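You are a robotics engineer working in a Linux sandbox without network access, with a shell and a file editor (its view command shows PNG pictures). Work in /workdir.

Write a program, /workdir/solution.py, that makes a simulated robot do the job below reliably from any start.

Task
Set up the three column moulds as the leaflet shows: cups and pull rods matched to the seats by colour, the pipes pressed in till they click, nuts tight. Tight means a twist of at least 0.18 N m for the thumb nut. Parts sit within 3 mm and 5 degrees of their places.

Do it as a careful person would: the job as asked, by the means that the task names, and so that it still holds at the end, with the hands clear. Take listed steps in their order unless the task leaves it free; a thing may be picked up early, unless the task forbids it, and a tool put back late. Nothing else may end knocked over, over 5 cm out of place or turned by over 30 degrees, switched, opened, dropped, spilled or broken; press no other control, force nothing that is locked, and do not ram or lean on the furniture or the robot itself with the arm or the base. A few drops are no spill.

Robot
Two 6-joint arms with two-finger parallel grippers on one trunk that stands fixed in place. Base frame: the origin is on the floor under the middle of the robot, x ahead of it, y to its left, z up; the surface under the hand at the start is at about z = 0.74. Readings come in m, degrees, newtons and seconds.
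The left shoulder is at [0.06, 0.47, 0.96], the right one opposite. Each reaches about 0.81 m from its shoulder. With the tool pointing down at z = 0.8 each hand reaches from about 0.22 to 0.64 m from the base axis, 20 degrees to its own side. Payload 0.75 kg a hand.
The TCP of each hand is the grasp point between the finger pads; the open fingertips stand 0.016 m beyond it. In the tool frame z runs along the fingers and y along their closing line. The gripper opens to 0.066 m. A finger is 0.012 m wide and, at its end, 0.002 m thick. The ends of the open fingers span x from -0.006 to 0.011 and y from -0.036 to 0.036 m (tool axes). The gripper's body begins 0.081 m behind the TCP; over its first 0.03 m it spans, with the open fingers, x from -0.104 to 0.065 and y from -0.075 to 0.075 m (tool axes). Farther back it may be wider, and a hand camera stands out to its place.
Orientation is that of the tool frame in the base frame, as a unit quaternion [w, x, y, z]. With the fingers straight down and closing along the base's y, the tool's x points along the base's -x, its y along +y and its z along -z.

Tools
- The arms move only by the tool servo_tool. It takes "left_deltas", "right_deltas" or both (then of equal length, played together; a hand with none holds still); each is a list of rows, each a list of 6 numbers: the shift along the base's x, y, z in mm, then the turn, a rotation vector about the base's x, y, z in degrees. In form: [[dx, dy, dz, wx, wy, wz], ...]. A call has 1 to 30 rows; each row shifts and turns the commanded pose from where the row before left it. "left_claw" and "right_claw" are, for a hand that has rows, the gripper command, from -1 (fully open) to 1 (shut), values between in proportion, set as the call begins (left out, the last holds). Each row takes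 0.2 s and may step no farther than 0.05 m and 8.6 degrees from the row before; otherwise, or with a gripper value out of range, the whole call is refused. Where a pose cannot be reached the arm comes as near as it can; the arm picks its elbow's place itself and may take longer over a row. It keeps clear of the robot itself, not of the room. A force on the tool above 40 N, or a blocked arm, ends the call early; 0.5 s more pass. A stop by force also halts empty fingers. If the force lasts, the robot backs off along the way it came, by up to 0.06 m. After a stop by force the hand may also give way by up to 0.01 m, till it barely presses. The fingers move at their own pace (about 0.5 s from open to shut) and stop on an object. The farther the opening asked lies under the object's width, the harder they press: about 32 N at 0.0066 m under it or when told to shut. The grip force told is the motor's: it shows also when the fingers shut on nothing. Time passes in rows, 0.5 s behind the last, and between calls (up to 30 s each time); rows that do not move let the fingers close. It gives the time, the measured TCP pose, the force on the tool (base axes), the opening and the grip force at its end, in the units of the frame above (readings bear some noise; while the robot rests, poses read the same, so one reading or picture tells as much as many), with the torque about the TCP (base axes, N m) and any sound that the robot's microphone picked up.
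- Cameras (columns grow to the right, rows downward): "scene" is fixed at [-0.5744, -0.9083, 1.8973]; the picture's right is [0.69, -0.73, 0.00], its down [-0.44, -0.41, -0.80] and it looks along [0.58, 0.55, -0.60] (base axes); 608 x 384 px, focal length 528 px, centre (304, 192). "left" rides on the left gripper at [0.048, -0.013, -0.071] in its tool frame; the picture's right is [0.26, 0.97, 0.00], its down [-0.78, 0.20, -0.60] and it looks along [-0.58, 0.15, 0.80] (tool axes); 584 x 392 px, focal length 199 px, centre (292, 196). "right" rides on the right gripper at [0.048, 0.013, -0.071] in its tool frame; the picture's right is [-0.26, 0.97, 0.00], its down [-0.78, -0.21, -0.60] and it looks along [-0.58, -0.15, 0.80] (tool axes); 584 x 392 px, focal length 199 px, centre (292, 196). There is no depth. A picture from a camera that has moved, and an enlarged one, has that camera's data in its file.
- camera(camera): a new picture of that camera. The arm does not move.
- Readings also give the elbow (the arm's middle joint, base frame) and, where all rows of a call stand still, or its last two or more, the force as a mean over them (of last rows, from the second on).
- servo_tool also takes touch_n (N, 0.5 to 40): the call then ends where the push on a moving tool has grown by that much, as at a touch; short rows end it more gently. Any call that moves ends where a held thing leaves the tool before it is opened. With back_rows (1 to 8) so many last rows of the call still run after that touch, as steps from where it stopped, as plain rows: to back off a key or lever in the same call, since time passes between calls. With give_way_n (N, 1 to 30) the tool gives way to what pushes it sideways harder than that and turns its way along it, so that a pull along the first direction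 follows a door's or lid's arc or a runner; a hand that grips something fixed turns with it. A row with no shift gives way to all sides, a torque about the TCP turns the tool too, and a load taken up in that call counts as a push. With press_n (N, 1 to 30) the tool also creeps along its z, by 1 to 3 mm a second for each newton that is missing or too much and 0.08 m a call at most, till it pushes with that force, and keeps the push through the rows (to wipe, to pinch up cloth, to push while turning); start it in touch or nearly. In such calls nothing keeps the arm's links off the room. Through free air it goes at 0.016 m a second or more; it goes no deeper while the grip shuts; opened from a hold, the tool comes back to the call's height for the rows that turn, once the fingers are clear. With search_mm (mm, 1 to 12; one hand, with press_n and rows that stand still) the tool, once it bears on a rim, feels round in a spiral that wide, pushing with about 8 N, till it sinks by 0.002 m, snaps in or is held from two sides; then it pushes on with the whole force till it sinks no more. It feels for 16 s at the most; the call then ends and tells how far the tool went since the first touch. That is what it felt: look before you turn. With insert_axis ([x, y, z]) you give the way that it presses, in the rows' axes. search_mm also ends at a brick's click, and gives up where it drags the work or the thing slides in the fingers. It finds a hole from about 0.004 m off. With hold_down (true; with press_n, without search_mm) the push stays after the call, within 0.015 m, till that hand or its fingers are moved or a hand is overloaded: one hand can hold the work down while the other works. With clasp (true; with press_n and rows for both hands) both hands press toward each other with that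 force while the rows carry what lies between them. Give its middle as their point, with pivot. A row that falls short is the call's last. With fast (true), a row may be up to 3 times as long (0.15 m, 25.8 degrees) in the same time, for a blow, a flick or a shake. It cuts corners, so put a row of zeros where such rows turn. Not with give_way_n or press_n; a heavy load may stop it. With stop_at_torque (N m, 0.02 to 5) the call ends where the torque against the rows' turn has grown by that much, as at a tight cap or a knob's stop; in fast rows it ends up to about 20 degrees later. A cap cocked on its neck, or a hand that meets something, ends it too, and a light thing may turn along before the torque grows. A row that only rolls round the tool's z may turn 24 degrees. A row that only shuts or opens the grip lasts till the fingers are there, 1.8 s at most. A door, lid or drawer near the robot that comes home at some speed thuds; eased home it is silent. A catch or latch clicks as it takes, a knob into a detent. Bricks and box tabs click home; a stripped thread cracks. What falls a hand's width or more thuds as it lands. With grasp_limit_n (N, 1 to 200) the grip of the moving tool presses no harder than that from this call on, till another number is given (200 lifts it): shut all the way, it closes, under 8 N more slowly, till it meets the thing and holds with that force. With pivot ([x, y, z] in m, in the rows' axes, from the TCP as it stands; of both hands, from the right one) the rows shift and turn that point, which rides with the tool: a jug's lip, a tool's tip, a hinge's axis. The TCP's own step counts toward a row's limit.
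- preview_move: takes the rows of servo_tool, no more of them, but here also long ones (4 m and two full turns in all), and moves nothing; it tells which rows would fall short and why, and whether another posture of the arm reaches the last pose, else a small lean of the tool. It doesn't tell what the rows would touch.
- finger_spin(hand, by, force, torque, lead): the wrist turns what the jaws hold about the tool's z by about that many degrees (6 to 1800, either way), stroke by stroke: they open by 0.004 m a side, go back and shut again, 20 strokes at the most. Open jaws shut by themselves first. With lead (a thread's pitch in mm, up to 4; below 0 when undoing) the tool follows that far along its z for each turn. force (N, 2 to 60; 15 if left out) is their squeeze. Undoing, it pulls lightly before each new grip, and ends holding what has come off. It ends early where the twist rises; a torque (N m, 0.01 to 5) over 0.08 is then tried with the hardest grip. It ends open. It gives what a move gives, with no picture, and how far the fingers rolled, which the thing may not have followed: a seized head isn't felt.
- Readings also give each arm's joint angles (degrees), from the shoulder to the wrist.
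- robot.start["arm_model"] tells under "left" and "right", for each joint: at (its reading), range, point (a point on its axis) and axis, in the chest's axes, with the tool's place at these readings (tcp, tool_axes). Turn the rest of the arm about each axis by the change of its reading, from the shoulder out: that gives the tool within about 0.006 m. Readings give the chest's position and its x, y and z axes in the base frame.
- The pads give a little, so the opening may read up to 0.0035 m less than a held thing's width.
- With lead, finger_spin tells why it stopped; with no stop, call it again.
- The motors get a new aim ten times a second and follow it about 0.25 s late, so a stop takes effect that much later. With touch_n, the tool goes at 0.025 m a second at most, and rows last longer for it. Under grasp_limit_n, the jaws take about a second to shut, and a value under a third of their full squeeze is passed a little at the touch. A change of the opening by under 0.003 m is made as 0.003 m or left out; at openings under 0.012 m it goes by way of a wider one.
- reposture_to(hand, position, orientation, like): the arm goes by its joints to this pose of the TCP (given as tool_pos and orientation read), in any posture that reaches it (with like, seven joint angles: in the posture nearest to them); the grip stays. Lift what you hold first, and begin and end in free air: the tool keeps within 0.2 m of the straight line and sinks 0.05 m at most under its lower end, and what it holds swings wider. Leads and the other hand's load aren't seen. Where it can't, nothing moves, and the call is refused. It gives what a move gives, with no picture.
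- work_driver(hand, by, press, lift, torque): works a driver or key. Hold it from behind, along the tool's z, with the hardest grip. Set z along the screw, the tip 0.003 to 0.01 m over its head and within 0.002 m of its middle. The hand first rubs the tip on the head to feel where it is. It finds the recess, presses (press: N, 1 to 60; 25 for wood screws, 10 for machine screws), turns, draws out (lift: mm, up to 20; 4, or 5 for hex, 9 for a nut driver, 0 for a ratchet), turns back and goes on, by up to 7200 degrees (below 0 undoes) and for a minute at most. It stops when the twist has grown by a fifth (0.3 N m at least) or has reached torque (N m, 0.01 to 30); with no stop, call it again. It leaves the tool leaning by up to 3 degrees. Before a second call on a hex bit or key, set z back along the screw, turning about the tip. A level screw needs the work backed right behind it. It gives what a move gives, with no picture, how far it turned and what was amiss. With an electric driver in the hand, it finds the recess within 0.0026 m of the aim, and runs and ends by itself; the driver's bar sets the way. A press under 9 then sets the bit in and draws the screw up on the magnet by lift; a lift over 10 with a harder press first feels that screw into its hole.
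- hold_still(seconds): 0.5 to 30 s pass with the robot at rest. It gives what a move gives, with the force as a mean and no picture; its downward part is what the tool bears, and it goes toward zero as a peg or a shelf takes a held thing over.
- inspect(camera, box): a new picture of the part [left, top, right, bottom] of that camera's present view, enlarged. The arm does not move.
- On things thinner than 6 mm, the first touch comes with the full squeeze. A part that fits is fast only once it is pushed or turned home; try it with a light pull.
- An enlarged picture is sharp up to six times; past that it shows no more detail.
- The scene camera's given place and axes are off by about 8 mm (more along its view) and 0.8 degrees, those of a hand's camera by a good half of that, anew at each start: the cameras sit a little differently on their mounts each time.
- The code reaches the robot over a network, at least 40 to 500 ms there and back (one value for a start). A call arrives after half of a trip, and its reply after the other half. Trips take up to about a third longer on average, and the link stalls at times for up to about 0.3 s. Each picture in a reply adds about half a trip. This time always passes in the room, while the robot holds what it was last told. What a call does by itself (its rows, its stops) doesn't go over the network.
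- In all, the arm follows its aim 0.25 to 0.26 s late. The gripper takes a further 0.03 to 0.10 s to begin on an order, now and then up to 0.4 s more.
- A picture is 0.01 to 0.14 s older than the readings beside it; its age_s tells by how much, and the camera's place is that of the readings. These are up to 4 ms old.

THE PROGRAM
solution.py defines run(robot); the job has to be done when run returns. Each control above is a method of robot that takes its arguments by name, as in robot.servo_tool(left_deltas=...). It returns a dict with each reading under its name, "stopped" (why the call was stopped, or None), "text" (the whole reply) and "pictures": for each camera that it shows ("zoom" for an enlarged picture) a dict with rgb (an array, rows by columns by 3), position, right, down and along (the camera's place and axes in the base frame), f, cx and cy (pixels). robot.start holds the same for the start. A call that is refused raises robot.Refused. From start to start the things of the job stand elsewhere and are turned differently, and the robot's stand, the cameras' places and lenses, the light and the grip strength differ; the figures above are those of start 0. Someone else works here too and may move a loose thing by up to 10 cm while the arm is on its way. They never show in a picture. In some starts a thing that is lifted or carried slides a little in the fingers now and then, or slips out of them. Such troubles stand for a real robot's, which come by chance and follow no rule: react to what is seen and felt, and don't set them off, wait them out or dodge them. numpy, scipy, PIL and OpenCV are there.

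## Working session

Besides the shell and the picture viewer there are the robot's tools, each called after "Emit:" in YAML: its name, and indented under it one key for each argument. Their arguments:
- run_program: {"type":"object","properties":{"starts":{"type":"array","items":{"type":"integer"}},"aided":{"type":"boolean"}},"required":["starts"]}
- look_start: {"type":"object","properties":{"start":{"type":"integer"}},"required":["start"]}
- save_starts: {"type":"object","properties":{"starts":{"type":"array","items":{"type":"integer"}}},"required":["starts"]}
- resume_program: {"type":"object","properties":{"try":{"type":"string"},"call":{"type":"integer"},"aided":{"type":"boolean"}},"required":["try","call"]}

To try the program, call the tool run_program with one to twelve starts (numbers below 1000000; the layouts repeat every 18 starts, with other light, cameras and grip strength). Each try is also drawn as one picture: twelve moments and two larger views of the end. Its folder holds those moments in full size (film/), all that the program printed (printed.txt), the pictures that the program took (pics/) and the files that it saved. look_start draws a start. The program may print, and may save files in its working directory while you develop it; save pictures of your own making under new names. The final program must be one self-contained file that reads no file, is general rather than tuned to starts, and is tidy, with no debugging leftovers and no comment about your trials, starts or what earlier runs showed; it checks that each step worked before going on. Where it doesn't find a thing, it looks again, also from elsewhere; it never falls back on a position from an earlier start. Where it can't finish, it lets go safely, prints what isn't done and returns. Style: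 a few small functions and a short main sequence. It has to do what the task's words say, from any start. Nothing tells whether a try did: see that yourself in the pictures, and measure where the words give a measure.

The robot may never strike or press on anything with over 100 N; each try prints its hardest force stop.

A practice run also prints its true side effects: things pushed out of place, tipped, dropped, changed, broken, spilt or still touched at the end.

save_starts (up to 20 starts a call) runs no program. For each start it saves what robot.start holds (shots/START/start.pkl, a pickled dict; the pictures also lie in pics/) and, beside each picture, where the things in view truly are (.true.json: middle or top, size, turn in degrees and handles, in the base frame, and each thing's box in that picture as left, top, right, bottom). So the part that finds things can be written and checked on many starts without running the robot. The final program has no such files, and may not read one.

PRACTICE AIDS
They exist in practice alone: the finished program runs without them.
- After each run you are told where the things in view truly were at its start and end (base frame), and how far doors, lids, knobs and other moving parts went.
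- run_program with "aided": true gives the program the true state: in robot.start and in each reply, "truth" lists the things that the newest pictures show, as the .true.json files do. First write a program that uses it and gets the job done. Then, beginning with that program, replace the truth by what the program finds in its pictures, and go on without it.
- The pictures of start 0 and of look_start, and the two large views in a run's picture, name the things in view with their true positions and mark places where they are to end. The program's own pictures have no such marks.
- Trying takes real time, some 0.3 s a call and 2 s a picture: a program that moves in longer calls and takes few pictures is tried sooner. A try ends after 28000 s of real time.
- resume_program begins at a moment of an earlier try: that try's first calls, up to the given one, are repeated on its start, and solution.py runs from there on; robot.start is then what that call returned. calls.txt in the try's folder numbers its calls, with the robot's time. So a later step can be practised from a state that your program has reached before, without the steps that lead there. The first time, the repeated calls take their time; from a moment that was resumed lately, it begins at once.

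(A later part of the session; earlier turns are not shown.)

```bash
cd /workdir; W=170 ./lg 022_start13 | awk '/== put_nut \(-137/,/== put_nut \(137/' | head -230
```

```text
== put_nut (-137,) call 278 t 610 cpu 43
fetch nut 4.05 ('left', 24) 
 #279 t616 R15, c: -1.0} [261.9 -318.1 1059.5] F [2.8, 2.5, 3.4] o 66.0 
 look #280 right fin:0.97/67(0.1) bas:0.58/227(0.8) rod:0.78/29(0.2) rod:0.70/53(0.2) pip:0.31/38(0.7) bra:0.66/131(0.2)
 #281 t621 L15, c: -0.35} [284.4 -150.9 803.7] F [-4.7, 11.3, 0.5] o 44.9 
 look #282 left fin:0.79/75(0.0) bas:0.76/57(0.8) nut:0.93/73(0.7) nut:0.77/31(0.2)
 #283 t624 L9} [286.9 -153.3 789.8] F [-3.7, 8.6, 2.1] o 44.9 
 look #284 left fin:0.82/75(0.0) bas:0.82/29(0.2) nut:0.95/88(0.2) nut:0.92/27(0.3)
 #285 t628 L9} [287.7 -152.5 774.3] F [-4.1, 9.8, 2.9] o 44.9 
 #286 t629 L3, c: 1.0} [289.3 -154. 774.7] F [0.93, -2.94, 2.6] o 26.1 
 #287 t631 L5} [290. -154.4 804.9] F [-0.2, -2.1, -3.9] o 26.1 
 look #288 left bas:0.78/63(0.3) nut:0.85/84(1.3) nut:0.31/20(0.2)
in hand nut [0.6 -1.1 0.2 0.3 -1.3 -0.3] 29.2
 ~ nut tilt 1.6 true [293. -154. 784.] 176.0 2 err [1. -0.6 -0.3]
 #289 t636 L14} [454.4 90.1 927.7] F [1.2, -0.1, 2.7] o 26.1 
 look #290 left bas:0.89/39(0.4) nut:0.86/173(0.4)
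 look #291 right fin:0.93/35(0.1) bas:0.82/33(0.4) nut:0.82/62(1.5)
 #292 t641 L12} [449.3 89.9 898.2] F [0.2, -1.6, 2.0] o 26.1 
 look #293 left bas:0.84/25(0.1) nut:0.88/237(0.2)
 look #294 right fin:0.96/26(0.1) bas:0.80/38(0.1) nut:0.90/54(0.1)
 #295 t645 L7} [450.5 91.7 896.8] F [2.7, -2.7, 1.1] o 26.1 
 #296 t647 L6} [450.5 91.9 896.5] F [-0.9, 1.8, 0.2] o 26.1 
 #297 t649 L5} [450.2 90.4 896.4] F [-1.4, 0.3, 1.3] o 26.1 
 #298 t651 L6} [451.7 91.4 896.7] F [1.3, -1.0, 2.0] o 26.1 
 #299 t653 L4} [451.4 91.2 896.4] F [0.2, 0.5, 0.0] o 26.1 
lined up nut [0.1 0.4 -0. 1.1 -0.7 134.6]
 ~ nut tilt 1.0 true [455. 91. 878.] -133.0 1 err [-0.8 0.2 -1. ]
 #300 t656 L9} [450.8 91.4 887.9] F [-0.5, -0.8, 4.7] o 26.1 
lowered nut 4.0 [0.1 -0.3 7. ]
 ~ nut tilt 0.9 true [455. 91. 870.] -134.0 0 err [-0.1 0.1 -0.5]
 #301 t658 L8} [450.9 91.4 887.9] F [-2.6, 3.0, 8.9] o 26.1 
lowered nut 1.0 [0.1 -0.1 7. ]
 ~ nut tilt 1.0 true [455. 91. 870.] -134.0 0 err [-0.2 0.1 -0.5]
 #302 t660 L3, c: -0.35} [450.6 90. 884. ] F [-0.26, -0.52, 3.57] o 44.1 
 #303 t664 L12} [450.3 90.3 921.9] F [0.6, -1.5, -3.8] o 44.1 
 look #304 left bas:0.82/22(0.1) nut:0.87/258(0.5)
 look #305 right fin:0.96/33(0.1) bas:0.85/31(0.1) nut:0.82/90(0.7)
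released nut 0.87 [0.1 -0.1 6.8 0.1 -0.1 133.6]
 ~ nut tilt 0.2 true [455. 91. 870.] -134.0 0 err [-0.3 0.1 -0.3]
strokes -1.8 left 0.0 90.0
 #306 t668 L8, c: -0.35} [453.4 85.4 927.1] F [-9.4, 7.7, -2.4] o 44.1 
 look #307 left fin:0.96/70(0.1) bas:0.59/87(0.4) nut:0.87/73(0.2) pip:0.86/39(0.6) bra:0.60/77(0.3) pip:0.84/21(0.8) col:0.35/15(0.3)
 #308 t672 L10} [452.7 86.7 905.6] F [-4.7, 4.6, -0.1] o 44.1 
 look #309 left fin:0.96/75(0.1) bas:0.62/90(0.1) nut:0.81/76(0.1) pip:0.87/41(0.2) bra:0.57/75(0.1) pip:0.85/22(0.1) col:0.30/14(0.1)
 #310 t676 L10} [456.2 85.7 891.3] F [-0.3, -0.4, 1.4] o 44.1 
 #311 t678 L8} [455.2 86.5 885.6] F [2.69, -2.17, 2.02] o 44.1 
 #312 t683 L15, c: 1.0} [450.9 86.5 885.5] F [3.7, -2.0, -4.6] o 26.0 
turned 0 0 6.84 -0.07 26.0 [-0.2 -0.5 1.3 0.5 -0.2 -0.3]
 #313 t689 L24, c: -0.35} [456.6 86.2 885.6] F [-1.8, 2.7, 0.2] o 45.0 
 #314 t693 L15, c: 1.0} [450.1 85.6 885.2] F [7.9, -7.8, -1.3] o 25.8 
turned 1 0 6.66 -0.12 25.8 [-1.4 -0.5 1.4 0.5 -0.4 -0.7]
 #315 t699 L24, c: -0.35} [455.6 86.3 887.7] F [1.4, -1.5, 2.0] o 44.9 
 #316 t703 L15, c: 1.0} [450.4 86.2 887.3] F [3.0, -3.5, -3.0] o 26.0 
turned 2 0 6.41 -0.1 26.0 [-0.8 -0.7 -0.9 0.1 -0.2 -1.2]
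 #317 t709 L24, c: -0.35} [454.4 86.7 885.4] F [-6.8, 5.4, -1.7] o 44.9 
 look #318 left fin:0.84/145(0.1) bas:0.83/123(0.7) bra:0.43/154(1.2) nut:0.67/186(0.8)
 look #319 right fin:1.00/23(0.0) bas:0.96/26(0.4) bra:0.57/300(0.6) nut:0.65/39(0.3)
nut at [0.3 -0.1 5.9 0.1 -0.1 -111.1]
 ~ nut tilt 0.1 true [454. 91. 869.] -19.0 0 err [-0.8 0.3 -0.5]
 ~ base tilt 0.0 true [457. -46. 803.] -88.0 0 err [0. 0. 0.]
 #320 t715 L15, c: 1.0} [451. 86.8 885.4] F [5.0, -3.9, -4.3] o 26.0 
turned 3 0 5.92 -0.15 26.0 [-0.3 -0.3 0.6 0.5 -0.4 -0.6]
 #321 t721 L24, c: -0.35} [455.5 88.5 885.8] F [-8.3, 8.0, -0.4] o 45.0 
 #322 t725 L15, c: 1.0} [451.7 87.5 885.7] F [9.6, -9.3, -0.6] o 26.0 
turned 4 0 5.67 -0.05 26.0 [0.7 -0.2 -0. 0.5 -0.3 -0.7]
 #323 t731 L24, c: -0.35} [456. 87.2 885.7] F [-0.9, 1.4, 1.0] o 44.9 
 #324 t735 L15, c: 1.0} [450.6 86.6 885.7] F [8.7, -9.4, -0.3] o 26.0 
turned 5 0 5.42 -0.11 26.0 [-0.7 -0.4 -0.3 0.3 -0.3 -0.7]
 #325 t741 L24, c: -0.35} [455.2 88.5 884.5] F [-6.2, 5.4, -0.5] o 44.9 
 look #326 left fin:0.87/145(0.1) bas:0.83/124(0.5) bra:0.42/160(1.1) nut:0.67/173(0.3)
 look #327 right fin:1.00/23(0.0) bas:0.94/24(0.3) bra:0.55/307(0.3) nut:0.61/40(0.3)
nut at [0.4 -0.1 5.2 -0.1 -0.1 -21.2]
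 ~ nut tilt 0.1 true [455. 91. 869.] 72.0 0 err [0.1 0.4 0.2]
 ~ base tilt 0.0 true [457. -46. 803.] -88.0 0 err [0. 0. 0.]
 #328 t747 L15, c: 1.0} [451.3 87.5 884.6] F [4.4, -3.6, -4.7] o 26.0 
turned 6 0 5.23 -0.07 26.0 [-0.1 -0.5 0.7 0.6 -0.5 -0.8]
 #329 t753 L24, c: -0.35} [455.7 87.7 882.9] F [1.6, -1.4, 0.1] o 44.9 
 #330 t757 L15, c: 1.0} [450.9 87.3 882.7] F [9.0, -8.4, 0.4] o 26.0 
turned 7 0 4.98 -0.1 26.0 [-0.5 -0.7 2.3 0.7 -0.4 -0.7]
 #331 t763 L24, c: -0.35} [456.2 87.1 887.2] F [0.8, -2.0, 1.9] o 44.9 
 #332 t767 L15, c: 1.0} [449.8 86.4 887. ] F [8.7, -8.7, 0.9] o 25.8 
turned 8 0 4.73 -0.07 25.8 [-1.9 -0.9 -2.2 0.2 -0.3 -0.5]
 #333 t773 L25, c: -0.35} [455.1 87.8 884.7] F [-5.1, 4.1, 1.5] o 44.9 
 look #334 left fin:0.85/150(0.1) bas:0.82/126(1.0) bra:0.46/160(0.8) nut:0.65/176(0.3)
 look #335 right fin:1.00/23(0.0) bas:0.94/24(0.2) bra:0.55/311(0.3) nut:0.61/42(0.3)
nut at [0.4 -0.1 4.5 -0.2 0. 68.3]
 ~ nut tilt 0.2 true [454. 92. 868.] 161.0 0 err [0.3 0.4 -0.1]
 ~ base tilt 0.0 true [456. -45. 803.] -88.0 0 err [0. 0. 0.]
 #336 t779 L15, c: 1.0} [450.7 87.4 884.6] F [9.0, -9.1, -1.4] o 26.0 
turned 9 0 4.54 -0.06 26.0 [-0.2 -0.3 0.1 0.5 -0.4 -0.6]
 #337 t785 L24, c: -0.35} [454.7 88.2 885.4] F [-1.9, 3.2, 0.6] o 44.9 
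 #338 t789 L15, c: 1.0} [450.5 87.3 885. ] F [5.4, -5.0, -1.0] o 26.0 
turned 10 0 4.29 -0.12 26.0 [-0.4 -0.4 -0.6 0.4 -0.3 -0.9]
 #339 t795 L24, c: -0.35} [454.2 88.6 884.2] F [-8.3, 7.8, -0.4] o 45.0 
 #340 t799 L15, c: 1.0} [450.9 88.2 884.2] F [3.6, -2.4, -3.1] o 26.0 
turned 11 0 4.04 -0.1 26.0 [0.5 -0.7 -0. 0.5 -0.7 -0.9]
 #341 t805 L24, c: -0.35} [454.5 88.2 884. ] F [-9.1, 7.9, -1.4] o 44.9 
 look #342 left fin:0.85/150(0.1) bas:0.84/121(0.8) bra:0.44/160(0.7) nut:0.64/172(0.3)
 look #343 right fin:1.00/22(0.0) bas:0.95/24(0.2) bra:0.54/307(0.3) nut:0.58/43(0.2)
nut at [0.4 -0.1 3.7 -0.1 0.3 159.5]
 ~ nut tilt 0.2 true [454. 92. 867.] -108.0 0 err [0.4 0.4 -0.2]
 ~ base tilt 0.0 true [456. -45. 803.] -88.0 0 err [0. 0. 0.]
 #344 t810 L10} [454.2 89. 883.6] F [6.4, -7.9, -1.3] o 44.9 
 #345 t814 L16, c: 1.0} [450.8 88.3 883.5] F [4.5, -5.2, 0.2] o 26.0 
turned 12 0 3.7 -0.1 26.0 [0.6 -0.4 0.3 0.6 -0.4 -0.9]
 #346 t820 L24, c: -0.35} [455.8 86.9 883.9] F [2.9, -3.2, 1.5] o 44.9 
 #347 t822 L6} [454.8 88.4 882.7] F [-0.3, -0.2, 0.3] o 44.9 
 #348 t826 L15, c: 1.0} [450.5 87.8 882.5] F [9.5, -9.0, -1.5] o 26.0 
turned 13 0 3.45 -0.11 26.0 [0. -0.3 1.1 0.7 -0.2 -0.9]
 #349 t832 L24, c: -0.35} [453.5 88.6 884.4] F [-4.7, 3.4, 0.6] o 44.9 
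 #350 t836 L15, c: 1.0} [450.7 88.3 884.2] F [3.8, -3.5, -3.1] o 26.0 
turned 14 0 3.2 -0.13 26.0 [0.5 -0.5 -0.8 0.4 -0.6 -0.9]
 #351 t842 L24, c: -0.35} [454.1 89. 883.6] F [-3.4, 2.1, 0.9] o 44.9 
 look #352 left fin:0.85/150(0.1) bas:0.76/127(0.9) bra:0.45/160(0.8) nut:0.64/173(0.2)
 look #353 right fin:1.00/21(0.0) bas:0.92/22(0.2) bra:0.55/303(0.4) nut:0.57/43(0.3)
nut at [0.4 -0.1 3. -0.2 -0.3 -111.1]
 ~ nut tilt 0.3 true [454. 92. 866.] -19.0 0 err [0.6 0.4 -0.5]
 ~ base tilt 0.0 true [456. -45. 803.] -88.0 0 err [0. 0. 0.]
 #354 t848 L15, c: 1.0} [450.9 88.5 883.3] F [10.5, -9.0, 0.1] o 26.0 
turned 15 0 2.99 -0.1 26.0 [0.8 -0.1 -0.1 0.4 -0.4 -0.7]
 #355 t854 L24, c: -0.35} [455.1 87.9 882.8] F [1.9, -2.2, 0.9] o 44.9 
 #356 t858 L15, c: 1.0} [450.4 87.7 882.5] F [10.1, -10.2, 0.0] o 26.0 
turned 16 0 2.74 -0.12 26.0 [-0.1 0. 0.4 0.6 -0.3 -1.2]
 #357 t864 L24, c: -0.35} [453.5 89.1 882.4] F [-3.5, 1.8, 0.3] o 45.0 
 #358 t868 L15, c: 1.0} [450. 87.9 882. ] F [5.7, -4.8, -5.3] o 26.0 
turned 17 0 2.49 -0.18 26.0 [-0.2 -0.4 0.7 0.5 -0.7 -0.9]
 #359 t874 L24, c: -0.35} [454.8 87.5 882.6] F [2.8, -2.0, 2.0] o 45.0 
 look #360 left fin:0.84/144(0.0) bas:0.85/123(0.9) bra:0.45/168(0.5) nut:0.64/171(0.2)
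 look #361 right fin:1.00/21(0.0) bas:0.98/23(0.1) bra:0.54/307(0.4) nut:0.65/44(0.2)
nut at [0.4 -0.1 2.2 -0.4 0.1 -20. ]
 ~ nut tilt 0.4 true [453. 92. 866.] 73.0 0 err [-0.3 0.4 0.3]
 ~ base tilt 0.0 true [456. -45. 803.] -88.0 0 err [0. 0. 0.]
 #362 t879 L9} [453.3 90. 882.5] F [1.0, -0.2, 0.4] o 45.0 
 #363 t883 L15, c: 1.0} [448.7 88.8 882.7] F [-4.5, 2.9, -6.4] o 26.0 
turned 18 0 2.18 -0.12 26.0 [-0.5 -1.5 -0.3 0.7 -0.5 -0.6]
 #364 t889 L24, c: -0.35} [455.1 87.9 882.1] F [1.9, -1.2, 1.0] o 44.9 
 #365 t893 L15, c: 1.0} [446.7 86.5 881.7] F [2.5, -4.0, -4.7] o 25.8 
turned 19 0 1.92 -0.12 25.8 [-3.5 -1.5 0.5 0.6 -0.5 -0.4]
 #366 t899 L24, c: -0.35} [454.8 88.1 882.4] F [2.5, -2.4, 0.9] o 44.9 
 #367 t903 L15, c: 1.0} [447.4 87.1 882. ] F [4.1, -4.2, -1.7] o 26.0 
turned 20 0 1.67 -0.11 26.0 [-2.6 -1.3 -0.1 0.3 -0.4 -0.8]
 #368 t909 L24, c: -0.35} [453.5 90. 882.3] F [-1.3, 1.7, 1.4] o 44.9 
 look #369 left fin:0.86/150(0.1) bas:0.69/133(2.0) bra:0.49/166(0.5) nut:0.66/170(0.2)
 look #370 right fin:1.00/19(0.0) bas:0.96/21(0.2) bra:0.54/307(0.3) nut:0.54/45(0.2)
nut at [0.3 -0.2 1.4 -0.2 0.3 68.4]
 ~ nut tilt 0.4 true [452. 93. 865.] 161.0 0 err [1.3 0.4 0.1]
 ~ base tilt 0.0 true [454. -44. 803.] -88.0 0 err [0. 0. 0.]
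 #371 t913 L7} [451.8 90.4 882. ] F [-2.2, 1.8, 1.2] o 44.9 
 #372 t918 L15, c: 1.0} [448.6 89.5 881.8] F [6.7, -6.8, -2.2] o 26.0 
turned 21 0 1.42 -0.11 26.0 [0.8 -0.6 -0.1 0.7 -0.5 -1.1]
 #373 t924 L24, c: -0.35} [452.3 88.3 881.9] F [0.2, 0.5, 0.0] o 44.9 
 #374 t926 L4, c: 1.0} [451.8 88.2 881.8] F [3.3, -3.3, 4.6] o 26.0 
turned 22 0 1.17 -0.07 26.0 [-0.2 -0.7 -0.3 0.4 -0.2 -0.9]
 #375 t927 L1, c: 1.0} [451.4 88. 881.9] F [2.9, -3.0, 5.2] o 26.0 
turned 22 1 1.17 -0.08 26.0 [-0.2 -0.8 -0.4 0.4 -0.3 -1. ]
 #376 t928 L1, c: 1.0} [451. 87.8 881.9] F [0.9, -1.4, 4.2] o 26.0 
turned 22 2 1.17 -0.12 26.0 [-0.3 -0.8 -0.4 0.3 -0.3 -1.1]
 #377 t929 L1, c: 1.0} [450.5 87.6 881.6] F [-6.4, 6.3, -0.6] o 26.0 
turned 22 3 1.17 -0.1 26.0 [-0.3 -0.9 -0.2 0.4 -0.2 -0.9]
 #378 t930 L1, c: 1.0} [450.3 87.3 881.5] F [5.5, -4.8, 6.7] o 26.0 
turned 22 4 1.17 -0.11 26.0 [-0.6 -0.8 -0.1 0.5 -0.1 -0.8]
 #379 t932 L1, c: 1.0} [449.9 87.5 881.6] F [3.0, -2.5, -0.1] o 26.0 
turned 22 5 1.17 -0.12 26.0 [-0.4 -0.7 -0.1 0.3 -0.3 -0.7]
 #380 t933 L1, c: 1.0} [449.6 87.4 881.6] F [5.1, -5.7, 4.3] o 26.0 
turned 22 6 1.17 -0.09 26.0 [-0.6 -0.6 -0.1 0.3 -0.4 -0.8]
 #381 t934 L1, c: 1.0} [449. 87.3 881.8] F [-1.3, 1.0, 1.7] o 26.0 
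turned 22 7 1.17 -0.13 26.0 [-0.8 -0.7 -0.4 0.4 -0.4 -0.7]
 #382 t935 L1, c: 1.0} [448.6 87.4 881.8] F [-0.3, -0.4, -2.4] o 26.0 
turned 22 8 1.17 -0.1 26.0 [-0.9 -0.6 -0.4 0.4 -0.3 -0.7]
 #383 t936 L1, c: 1.0} [448.3 87.9 881.6] F [6.9, -7.6, -0.2] o 26.0 
turned 22 9 1.17 -0.1 26.0 [-0.6 -0.6 -0.2 0.5 -0.4 -0.9]
 #384 t937 L1, c: 1.0} [447.8 88.1 881.5] F [8.0, -7.9, 0.7] o 26.0 
turned 22 10 1.17 -0.13 26.0 [-0.7 -0.7 -0.1 0.4 -0.3 -1.1]
 #385 t938 L1, c: 1.0} [447.7 87.9 881.6] F [6.1, -6.7, -0.5] o 26.0 
turned 22 11 1.17 -0.08 26.0 [-0.9 -0.2 -0.2 0.4 -0.5 -0.8]
 #386 t944 L24, c: -0.35} [451.3 90.1 880.6] F [-6.9, 7.2, -0.9] o 45.0 
 #387 t946 L6} [453. 88.8 880.6] F [-1.0, 0.5, 1.3] o 45.0 
 #388 t948 L4, c: 1.0} [452.3 88. 880.6] F [1.2, -1.4, 1.6] o 26.0 
turned 23 0 0.92 -0.1 26.0 [-0.7 -0.4 0.6 0.2 -0.2 -0.8]
 #389 t950 L1, c: 1.0} [451.9 87.6 880.6] F [3.1, -2.6, 2.0] o 26.0 
turned 23 1 0.92 -0.1 26.0 [-0.8 -0.5 0.6 0.2 -0.2 -0.6]
 #390 t951 L1, c: 1.0} [451.5 87.2 880.5] F [5.1, -5.5, 0.8] o 26.0 
turned 23 2 0.92 -0.09 26.0 [-1. -0.6 0.7 0.3 -0.2 -0.7]
 #391 t952 L1, c: 1.0} [451. 87. 880.5] F [6.4, -5.5, -2.6] o 26.0 
turned 23 3 0.92 -0.14 26.0 [-1. -0.6 0.7 0.3 -0.3 -0.7]
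 #392 t953 L1, c: 1.0} [450.6 86.9 880.7] F [9.9, -10.7, -1.9] o 26.0 
turned 23 4 0.92 -0.08 26.0 [-1.1 -0.5 0.5 0.2 -0.3 -0.6]
 #393 t954 L1, c: 1.0} [449.7 86.9 880.4] F [3.7, -5.9, -4.3] o 26.0 
turned 23 5 0.92 -0.1 26.0 [-1. -0.9 0.8 0.4 -0.2 -0.7]
 #394 t955 L1, c: 1.0} [448.6 86.8 880.5] F [1.5, -2.5, -6.1] o 26.0 
turned 23 6 0.92 -0.13 26.0 [-1.3 -1.5 0.7 0.5 -0.3 -0.5]
 #395 t956 L1, c: 1.0} [448.5 86.9 880.4] F [6.9, -7.1, -2.9] o 26.0 
turned 23 7 0.92 -0.13 26.0 [-1.3 -1.1 0.8 0.5 -0.3 -0.7]
 #396 t958 L1, c: 1.0} [448.1 87.1 880.4] F [6.2, -7.2, -3.3] o 26.0 
turned 23 8 0.92 -0.1 26.0 [-1.3 -1. 0.8 0.5 -0.2 -0.8]
 #397 t959 L1, c: 1.0} [447.7 87.2 880.4] F [7.7, -8.0, -1.2] o 26.0 
turned 23 9 0.92 -0.14 26.0 [-1.5 -0.9 0.8 0.6 -0.3 -0.7]
 #398 t960 L1, c: 1.0} [447.3 87.4 880.4] F [6.1, -7.0, -2.0] o 26.0 
turned 23 10 0.92 -0.11 26.0 [-1.5 -0.7 0.8 0.7 -0.3 -0.7]
 #399 t961 L1, c: 1.0} [446.8 87.8 880.4] F [4.1, -6.0, -4.4] o 26.0 
turned 23 11 0.92 -0.09 26.0 [-1.6 -0.8 0.8 0.6 -0.4 -0.8]
 #400 t967 L24, c: -0.35} [451.6 89.1 881.4] F [-7.2, 5.6, 0.1] o 44.9 
 look #401 left fin:0.84/150(0.1) bas:0.80/129(0.9) bra:0.47/166(0.4) nut:0.69/186(0.2)
 look #402 right fin:1.00/18(0.0) bas:0.95/20(0.1) bra:0.53/306(0.4) nut:0.54/40(0.3)
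nut at [0.3 -0.2 0.7 0. 0.7 158.5]
 ~ nut tilt 0.5 true [451. 93. 864.] -108.0 0 err [0.4 0.3 -0.2]
 ~ base tilt 0.0 true [454. -44. 803.] -88.0 0 err [0. 0. 0.]
 #403 t970 L4, c: 1.0} [451.6 89. 881.6] F [9.6, -9.0, 1.4] o 26.0 
turned 24 0 0.71 -0.11 26.0 [-0.2 -0.1 -0.5 0.2 -0.2 -0.8]
 #404 t972 L1, c: 1.0} [451.2 88.8 881.6] F [2.2, -2.4, 0.4] o 26.0 
turned 24 1 0.71 -0.1 26.0 [-0. -0.2 -0.5 0.2 -0.3 -0.6]
 #405 t973 L1, c: 1.0} [450.9 88.5 881.3] F [-5.6, 5.5, 0.4] o 26.0 
turned 24 2 0.71 -0.15 26.0 [-0.1 -0.3 -0.2 0.3 -0.4 -1.2]
 #406 t974 L1, c: 1.0} [450.6 88.3 881.2] F [-3.6, 3.4, 2.5] o 26.0 
turned 24 3 0.71 -0.17 26.0 [-0.2 -0.3 -0.1 0.3 -0.4 -1.2]
 #407 t975 L1, c: 1.0} [450.2 88.2 881.2] F [-3.5, 5.2, 1.6] o 26.0 
turned 24 4 0.71 -0.25 26.0 [-0.2 -0.3 -0.1 0.4 -0.4 -1.3]
 #408 t976 L1, c: 1.0} [450. 88.1 881.2] F [0.2, -1.7, 4.4] o 26.0 
turned 24 5 0.71 -0.41 26.0 [-0.2 -0.2 -0.2 0.4 -0.4 -1.5]
 #409 t978 L5} [450. 88.2 881.2] F [0.3, -0.29, -1.43] o 26.0 
 #410 t980 L3, c: -0.35} [449.9 87.7 881.4] F [2.47, -2.33, -0.12] o 44.9 
 #411 t983 L13} [450. 87.1 921.4] F [6.4, -5.1, -1.6] o 44.9 
 look #412 left fin:1.00/27(0.1) bas:0.67/36(0.4) nut:0.62/261(0.7)
 look #413 right fin:0.95/37(0.1) bas:0.72/29(0.0) nut:0.82/86(0.5)
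tight at 0.65
 ~ nut tilt 0.4 true [451. 93. 864.] -152.0 0 err [0.4 0.3 -0.2]
 ~ base tilt 0.0 true [454. -44. 803.] -88.0 0 err [0. 0. 0.]
== put_nut (137,) call 413 t 983 cpu 52
```

```bash
cd /workdir; W=170 ./lg 022_start13 | awk '/== put_rod \(.pink/,/== put_rod \(.yellow/' | head -120
```

```text
== put_rod ('pink',) call 567 t 1400 cpu 62
fetch pink rod 1.9 ('right', 36) 
 #568 t1408 R26, c: 0.0} [538.9 -383.4 964.2] F [0.7, 0.6, 2.4] o 32.9 
 look #569 right fin:0.95/60(0.1) rod:0.66/24(2.4) rod:0.53/55(0.5) rod:0.52/57(0.8)
 #570 t1412 R10} [538.4 -385.1 937.1] F [4.6, 2.0, 1.6] o 32.9 
 look #571 right fin:0.89/60(0.1) rod:0.77/26(0.3) rod:0.66/55(0.2) rod:0.70/45(0.1)
 #572 t1416 R10} [538.9 -384.7 918.4] F [2.1, 2.2, 2.9] o 32.9 
 #573 t1418 R8} [538.8 -385.5 913.5] F [2.4, 0.4, 2.6] o 32.9 
 #574 t1421 R8} [537.4 -386.2 913.5] F [-7.6, -3.2, -0.2] o 32.9 
 #575 t1423 R6} [539.2 -385.5 915.2] F [-7.1, -2.6, -0.7] o 32.9 
 #576 t1425 R3, c: 1.0} [539.5 -385.4 915.3] F [-3.96, -1.8, 0.01] o 14.7 
 #577 t1426 R5} [539.8 -385.5 948.1] F [0.9, -0.8, -5.1] o 14.7 
 look #578 right rod:0.65/25(2.9) rod:0.64/55(0.1) rod:0.52/56(0.2)
in hand pink rod [0.2 2.9 -0.2 0.9 -0.1 0. ] 29.1
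 ~ pink rod tilt 1.3 true [541. -388. 866.] 85.0 0 err [0.7 1.3 -0.7]
 #579 t1434 R26} [444.3 21. 1097. ] F [9.3, 11.7, 4.0] o 14.7 
 look #580 right rod:0.56/35(5.3)
 look #581 left fin:0.94/162(0.0) pip:0.72/79(0.3) rod:0.64/94(6.8)
 #582 t1438 R11} [448. 23.2 1079. ] F [-1.1, 1.6, 2.0] o 14.7 
 look #583 right rod:0.57/35(0.2)
 look #584 left fin:0.93/150(0.0) pip:0.84/61(0.1) rod:0.56/94(0.4)
 #585 t1442 R6} [446.8 22.4 1075.5] F [-3.4, -3.4, -1.6] o 14.7 
 #586 t1444 R6} [447.6 23.1 1075.5] F [-4.6, -4.9, -1.7] o 14.7 
lined up pink rod [0.1 -0.1 0.7 0.1 -0.1 -29.8]
 ~ pink rod tilt 0.4 true [451. 20. 981.] -126.0 1 err [-1.8 1.3 0.3]
 #587 t1447 R10} [448.1 23.3 1071.3] F [8.3, 8.8, 6.2] o 14.5 
lowered pink rod 113.5 [-2.9 -3.3 121.3]
 ~ pink rod tilt 1.2 true [452. 22. 977.] -126.0 2 err [-2.7 1.5 0.7]
 #588 t1449 R9} [447.9 22.3 1075.1] F [-8.0, -10.7, -4.5] o 14.5 
 look #589 right rod:0.48/35(0.4)
 look #590 left fin:0.93/146(0.0) pip:0.66/60(0.4) rod:0.65/94(1.5)
 #591 t1453 R6} [448.4 23.4 1076.4] F [-0.2, -0.7, 0.3] o 14.5 
 #592 t1455 R6} [448.7 23.7 1074.7] F [4.6, 4.5, 3.2] o 14.5 
 #593 t1457 R5} [447.5 23.4 1073.7] F [-1.9, -3.9, -1.8] o 14.5 
 #594 t1459 R4} [447.3 23.1 1074.1] F [-7.1, -8.8, -4.7] o 14.5 
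 #595 t1460 R3} [447.4 23.4 1074.4] F [-6.1, -9.4, -4.7] o 14.5 
 #596 t1462 R2} [447.4 23.5 1074.6] F [-6.0, -8.5, -4.3] o 14.5 
 #597 t1464 R5} [447.6 23.8 1075.4] F [-5.7, -8.0, -4.9] o 14.5 
lined up pink rod [0.3 0. 0.3 0.3 -0.3 -30. ]
 ~ pink rod tilt 0.5 true [450. 21. 981.] -126.0 2 err [-2.8 2.1 0.6]
 #598 t1466 R9} [448.2 24.1 1071.2] F [7.5, 9.6, 5.7] o 14.5 
lowered pink rod 113.5 [-1.7 -2.9 121. ]
 ~ pink rod tilt 0.9 true [451. 23. 977.] -126.0 2 err [-3.1 2.4 1. ]
 #599 t1469 R8} [447.2 23.1 1076.1] F [-4.9, -5.4, -3.3] o 14.5 
 look #600 right rod:0.54/35(0.1)
 look #601 left fin:0.94/147(0.0) pip:0.70/60(0.3) rod:0.77/96(1.2)
 #602 t1472 R6} [447.4 23.6 1076.6] F [-1.4, -3.7, -1.1] o 14.5 
 #603 t1475 R6} [447.4 23.4 1076.9] F [0.1, 0.1, 0.0] o 14.5 
 #604 t1476 R5} [447.1 22.7 1075.9] F [-2.3, -4.5, -2.4] o 14.5 
 #605 t1478 R4} [447. 22.9 1076. ] F [-1.8, -4.8, -2.4] o 14.5 
 #606 t1480 R4} [446.3 23. 1075.9] F [-4.1, -6.5, -3.6] o 14.5 
 #607 t1482 R3} [446.3 23.2 1076.1] F [-1.5, -3.9, -1.8] o 14.5 
lined up pink rod [-0.1 0.2 0.3 -0.1 0.2 -30.3]
 ~ pink rod tilt 0.3 true [449. 21. 982.] -126.0 2 err [-3.4 2.6 1.7]
 #608 t1484 R9} [444.2 23.8 1071.7] F [8.0, 9.0, 4.5] o 14.5 
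lowered pink rod 113.5 [1.4 -2.3 120.8]
 ~ pink rod tilt 0.9 true [447. 22. 977.] -126.0 2 err [-3.6 1.9 1.1]
 #609 t1487 R9} [444.1 25.3 1079.8] F [-2.3, -1.9, 0.4] o 14.5 
 look #610 right rod:0.59/36(0.2)
 look #611 left fin:0.94/149(0.0) pip:0.68/59(0.2) rod:0.76/101(0.8)
 #612 t1491 R8} [446.1 24.8 1073. ] F [2.9, 5.8, 2.9] o 14.5 
 #613 t1494 R10} [446.1 23.1 1078.5] F [-2.8, -2.1, -4.7] o 14.5 
 #614 t1496 R7} [446.8 24.6 1076.9] F [8.6, 12.1, 4.2] o 14.5 
 #615 t1498 R5} [446.7 23.4 1077. ] F [2.6, 3.3, -0.5] o 14.5 
 #616 t1500 R4} [446.8 23.2 1077.4] F [2.3, 2.8, -1.0] o 14.5 
 #617 t1501 R3} [446.7 23.3 1077.9] F [1.8, 3.0, -0.5] o 14.5 
 #618 t1503 R4} [446.2 22.8 1077.9] F [0.2, 0.8, -1.1] o 14.5 
lined up pink rod [0.8 0.1 1.9 -0.2 -0.1 -29.9]
 ~ pink rod tilt 0.6 true [449. 21. 983.] -126.0 2 err [-2.9 2.7 1. ]
 #619 t1506 R10} [447.4 22.9 1071.3] F [7.2, 9.6, 5.6] o 14.5 
lowered pink rod 113.5 [-2.2 -1. 120.3]
 ~ pink rod tilt 0.8 true [450. 22. 977.] -126.0 2 err [-4. 3.1 1.6]
 #620 t1509 R9} [447.7 22.5 1077.3] F [-7.9, -10.8, -4.5] o 14.5 
 look #621 right rod:0.54/34(0.7)
 look #622 left fin:0.93/148(0.0) pip:0.72/59(0.2) rod:0.74/102(0.8)
 #623 t1512 R5} [447.7 22.9 1077.7] F [-5.6, -8.7, -4.1] o 14.5 
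 #624 t1514 R5} [448. 23.2 1077.1] F [-4.7, -6.9, -3.4] o 14.5 
 #625 t1516 R5} [447.9 24.3 1077.7] F [-1.0, -0.9, 0.6] o 14.5 
 #626 t1518 R4} [447.9 24.4 1077.6] F [0.2, -2.3, -1.1] o 14.5 
 #627 t1520 R4} [448. 24.8 1077.8] F [2.0, 2.2, 1.4] o 14.5 
 #628 t1522 R5} [447.9 24.5 1077.3] F [0.2, -0.5, 0.0] o 14.5 
 #629 t1523 R4} [447.5 24.6 1077. ] F [2.1, 3.3, 2.1] o 14.5 
lined up pink rod [-0.2 -1. 1. 0. -0.1 -30.1]
 ~ pink rod tilt 0.4 true [450. 23. 983.] -126.0 2 err [-3.1 3.4 1.9]
 #630 t1526 R10} [446.6 23.7 1071.3] F [7.4, 10.1, 4.3] o 14.5 
lowered pink rod 113.5 [0.6 -1.6 120.3]
 ~ pink rod tilt 0.8 true [449. 23. 977.] -126.0 3 err [-3.2 3.4 1.6]
 #631 t1529 R8} [445.5 23.3 1078.8] F [-3.3, -5.5, -2.4] o 14.5 
 look #632 right rod:0.55/35(0.8)
 look #633 left fin:0.94/149(0.0) pip:0.71/58(0.1) rod:0.78/100(1.4)
 #634 t1533 R9} [447.4 24.1 1077.7] F [1.0, 2.5, 3.6] o 14.5 
 #635 t1535 R6} [447.4 23.8 1077.1] F [-2.5, -3.1, -0.4] o 14.5 
lined up pink rod [0.1 -0.1 0.9 0. -0.2 -29.8]
 ~ pink rod tilt 0.5 true [450. 22. 983.] -126.0 2 err [-2.8 3.2 2. ]
 #636 t1538 R10} [447.9 23.2 1071.2] F [7.2, 9.7, 5.3] o 14.5 
lowered pink rod 113.5 [-2.1 -0.7 120.1]
 ~ pink rod tilt 0.7 true [451. 22. 977.] -126.0 2 err [-3.2 3.2 1.8]
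 #637 t1541 R9} [447.6 22.4 1077.5] F [-6.2, -10.9, -5.0] o 14.5 
 look #638 right rod:0.55/35(0.5)
 look #639 left fin:0.93/148(0.0) pip:0.69/60(0.1) rod:0.75/102(0.7)
 #640 t1544 R6} [447.9 22.4 1078.4] F [-5.3, -8.8, -4.1] o 14.5 
 #641 t1547 R6} [448.5 23.1 1079.1] F [-1.1, -2.5, -0.3] o 14.5 
 #642 t1549 R8} [447.2 24.2 1076.9] F [2.72, 3.21, 2.33] o 14.5 
 #643 t1551 R5} [447. 24. 1073.5] F [3.0, 3.8, 2.2] o 14.5 
 #644 t1554 R9} [446.4 23.9 1078. ] F [-5.0, -5.2, -5.0] o 14.5 
 #645 t1556 R5} [446.5 24. 1078.4] F [-3.5, -4.7, -3.2] o 14.5 
 #646 t1557 R3} [446.5 23.8 1078.7] F [-3.8, -4.2, -3.4] o 14.5 
lined up pink rod [0.3 0.1 2.7 -0. 0. -30.2]
 ~ pink rod tilt 0.4 true [449. 22. 984.] -126.0 2 err [-3.3 3.4 1.2]
 #647 t1560 R10} [446.7 24.5 1071.3] F [7.6, 9.6, 5.5] o 14.5 
lowered pink rod 113.5 [-0.3 -1.6 120.3]
 ~ pink rod tilt 0.6 true [449. 23. 977.] -126.0 2 err [-3.7 3.1 1.6]
 #648 t1563 R8} [446.2 23.8 1078.5] F [-7.6, -10.4, -5.0] o 14.5 
 look #649 right rod:0.51/37(0.5)
 look #650 left fin:0.93/149(0.0) pip:0.62/59(0.1) rod:0.75/102(0.2)
 #651 t1567 R8} [446.7 24.3 1075.8] F [-3.0, -4.0, -1.8] o 14.5 
 #652 t1569 R4} [446.7 24.6 1074.9] F [-5.0, -5.7, -2.2] o 14.5 
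 #653 t1570 R5} [447.4 23.6 1075. ] F [-4.5, -5.9, -2.2] o 14.5 
 #654 t1572 R5} [447.5 23.7 1074.9] F [0.5, 1.2, 1.4] o 14.5 
 #655 t1574 R3} [447.5 23.7 1074.6] F [0.8, 1.0, 1.4] o 14.5 
```

```bash
cd /workdir; ./vw 022_start13 580 581 583 584 600 601
```

```text
(no output)
```

View /workdir/tmp/a.png

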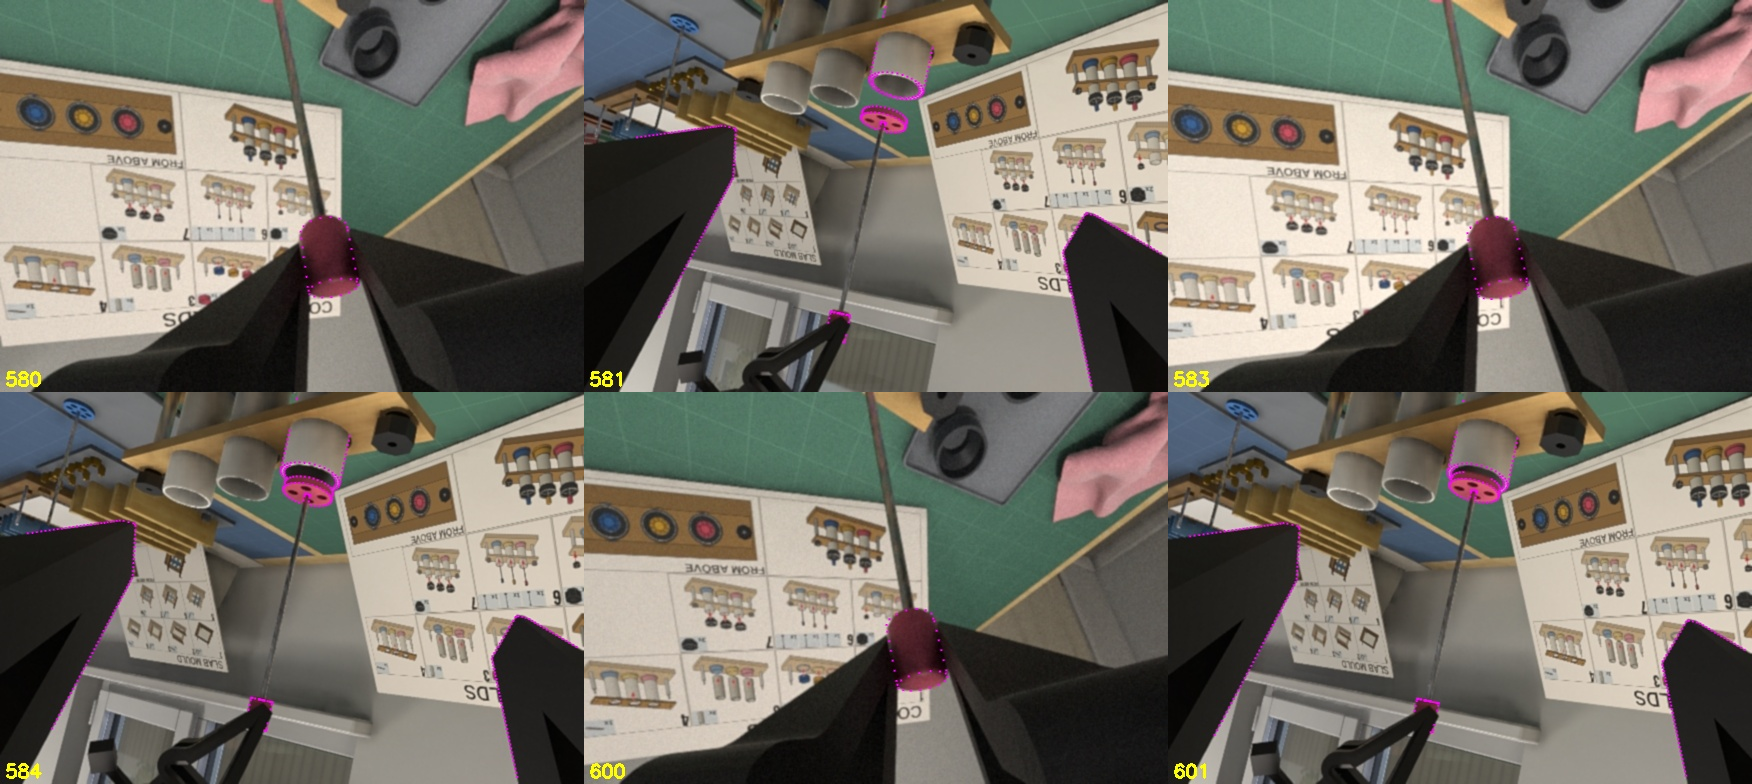

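```bash
cd /workdir; grep -E '^(==|!!|fetch|strokes|tight|released|found)' runs/022_start0/log.txt | cut -c1-170 | head -50; W=190 ./lg 022_start0 | awk '/== put_pipe \(.pink/,/== end/' | head -40
```

```text
== search () call 0 t 0 cpu 1
found base 0.81 [485.5 -54.4 803.5] 0.01
found brace 0.81 [ 404.5 -309.8  749.1] 0.3
found collar 0.59 [519.8 181.6 760.7] 0.4
found pink rod 0.74 [ 511.7 -391.5  833.2] 0.2
found blue rod 0.76 [ 444.1 -380.7  833. ] 0.14
found nut 0.92 [ 347.  -184.4  754.3] 1.07
found blue cup 0.55 [323.7  52.8 757. ] 0.97
found collar 0.78 [327.8 186.1 760.7] 0.22
found collar 0.74 [424.1 173.4 760.9] 0.26
found pipe 0.75 [510.2 269.9 804.3] 0.13
found pipe 0.77 [326.3 267.7 803.8] 0.33
found pink cup 0.9 [325.3 -28.7 756.6] 0.64
found yellow cup 0.48 [ 315.3 -118.1  755.8] 0.67
found pipe 0.66 [451.  253.9 766.5] 89.89
found yellow rod 0.6 [ 295.8 -381.3  834.2] 0.65
found nut 1.0 [ 300.1 -181.   754.1] 0.92
== put_cup ('pink',) call 25 t 66 cpu 40
fetch pink cup 1.0 ('right', 24) 
released pink cup 0.78 [  -0.5    0.3   -0.     0.2    0.7 -164.9]
== put_cup ('yellow',) call 51 t 107 cpu 42
fetch yellow cup 0.33 ('right', 12) 
released yellow cup 0.72 [-0.7  0.2  0.1  0.2 -0.2 29.8]
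== put_cup ('blue',) call 76 t 146 cpu 44
fetch blue cup 0.3 ('right', 12) 
released blue cup 0.82 [  0.3   0.1  -0.    0.1  -0.1 -15.1]
== put_pipe ('blue',) call 100 t 183 cpu 47
fetch pipe 5.81 ('left', 48) 
released pipe 0.79 [-0.1 -0.1 -0.2 -0.2 -0.1 -0. ]
== put_pipe ('yellow',) call 139 t 257 cpu 54
fetch pipe 3.27 ('left', 36) 
released pipe 0.79 [ 0.4 -0.4  0.1 -0.3  0.3  0. ]
== put_pipe ('pink',) call 177 t 331 cpu 60
fetch pipe 13.47 ('left', 72) relay
!! Trying again: the pipe is not where it was
found pipe 0.69 [439.2 237.9 764.8] 90.11
fetch pipe 40 None 
!! Trying again: no arm can bring the pipe to its place
fetch pipe 40 None 
!! Trying again: no arm can bring the pipe to its place
fetch pipe 40 None 
!! Trying again: no arm can bring the pipe to its place
fetch pipe 40 None 
!! Trying again: no arm can bring the pipe to its place
fetch pipe 40 None 
!! Trying again: no arm can bring the pipe to its place
!! Not finished: giving up - not in place: brace, collar, collar, collar, pipe, pink rod, yellow rod, blue rod, nut, nut
== end call 185 t 369 cpu 84
== put_pipe ('pink',) call 177 t 331 cpu 60
fetch pipe 13.47 ('left', 72) relay
 #178 t339 L13, c: -0.88} [486.3 225.1 841.5] F [1.5, -0.7, 2.2] o 61.9 
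 look #179 left fin:0.99/61(0.0) pip:0.08/75(1.8) col:0.74/121(0.3) col:0.64/149(0.2)
!! Trying again: the pipe is not where it was
 #180 t340 L3, c: -1.0} [484.5 225.9 838.5] F [-5.53, 3.33, 1.08] o 66.1 
 #181 t344 L14} [485.4 226.5 886. ] F [-1.7, -0.5, -4.0] o 66.1 
 #182 t347 L10, c: -1.0} [303.3 267.9 1149.4] F [4.4, -2.6, 4.0] o 66.1 
 look #183 left fin:0.99/101(0.1) bas:0.82/228(0.5) cup:0.74/51(0.2) cup:0.63/21(0.1) col:0.61/92(0.1) col:0.60/59(0.1) col:0.72/92(0.0)
found pipe 0.69 [439.2 237.9 764.8] 90.11
fetch pipe 40 None 
!! Trying again: no arm can bring the pipe to its place
fetch pipe 40 None 
!! Trying again: no arm can bring the pipe to its place
fetch pipe 40 None 
!! Trying again: no arm can bring the pipe to its place
fetch pipe 40 None 
!! Trying again: no arm can bring the pipe to its place
fetch pipe 40 None 
!! Trying again: no arm can bring the pipe to its place
!! Not finished: giving up - not in place: brace, collar, collar, collar, pipe, pink rod, yellow rod, blue rod, nut, nut
 #184 t369 L9, c: -1.0} [266.6 228.9 1035.3] F [2.6, -2.7, 2.1] o 66.1 
 look #185 left fin:0.97/62(0.0) bas:0.71/251(1.2) col:0.69/71(0.3) pip:1.00/28(0.7) col:0.62/53(0.0) cup:0.78/35(0.1) pip:0.60/42(0.3)
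== end call 185 t 369 cpu 84
```

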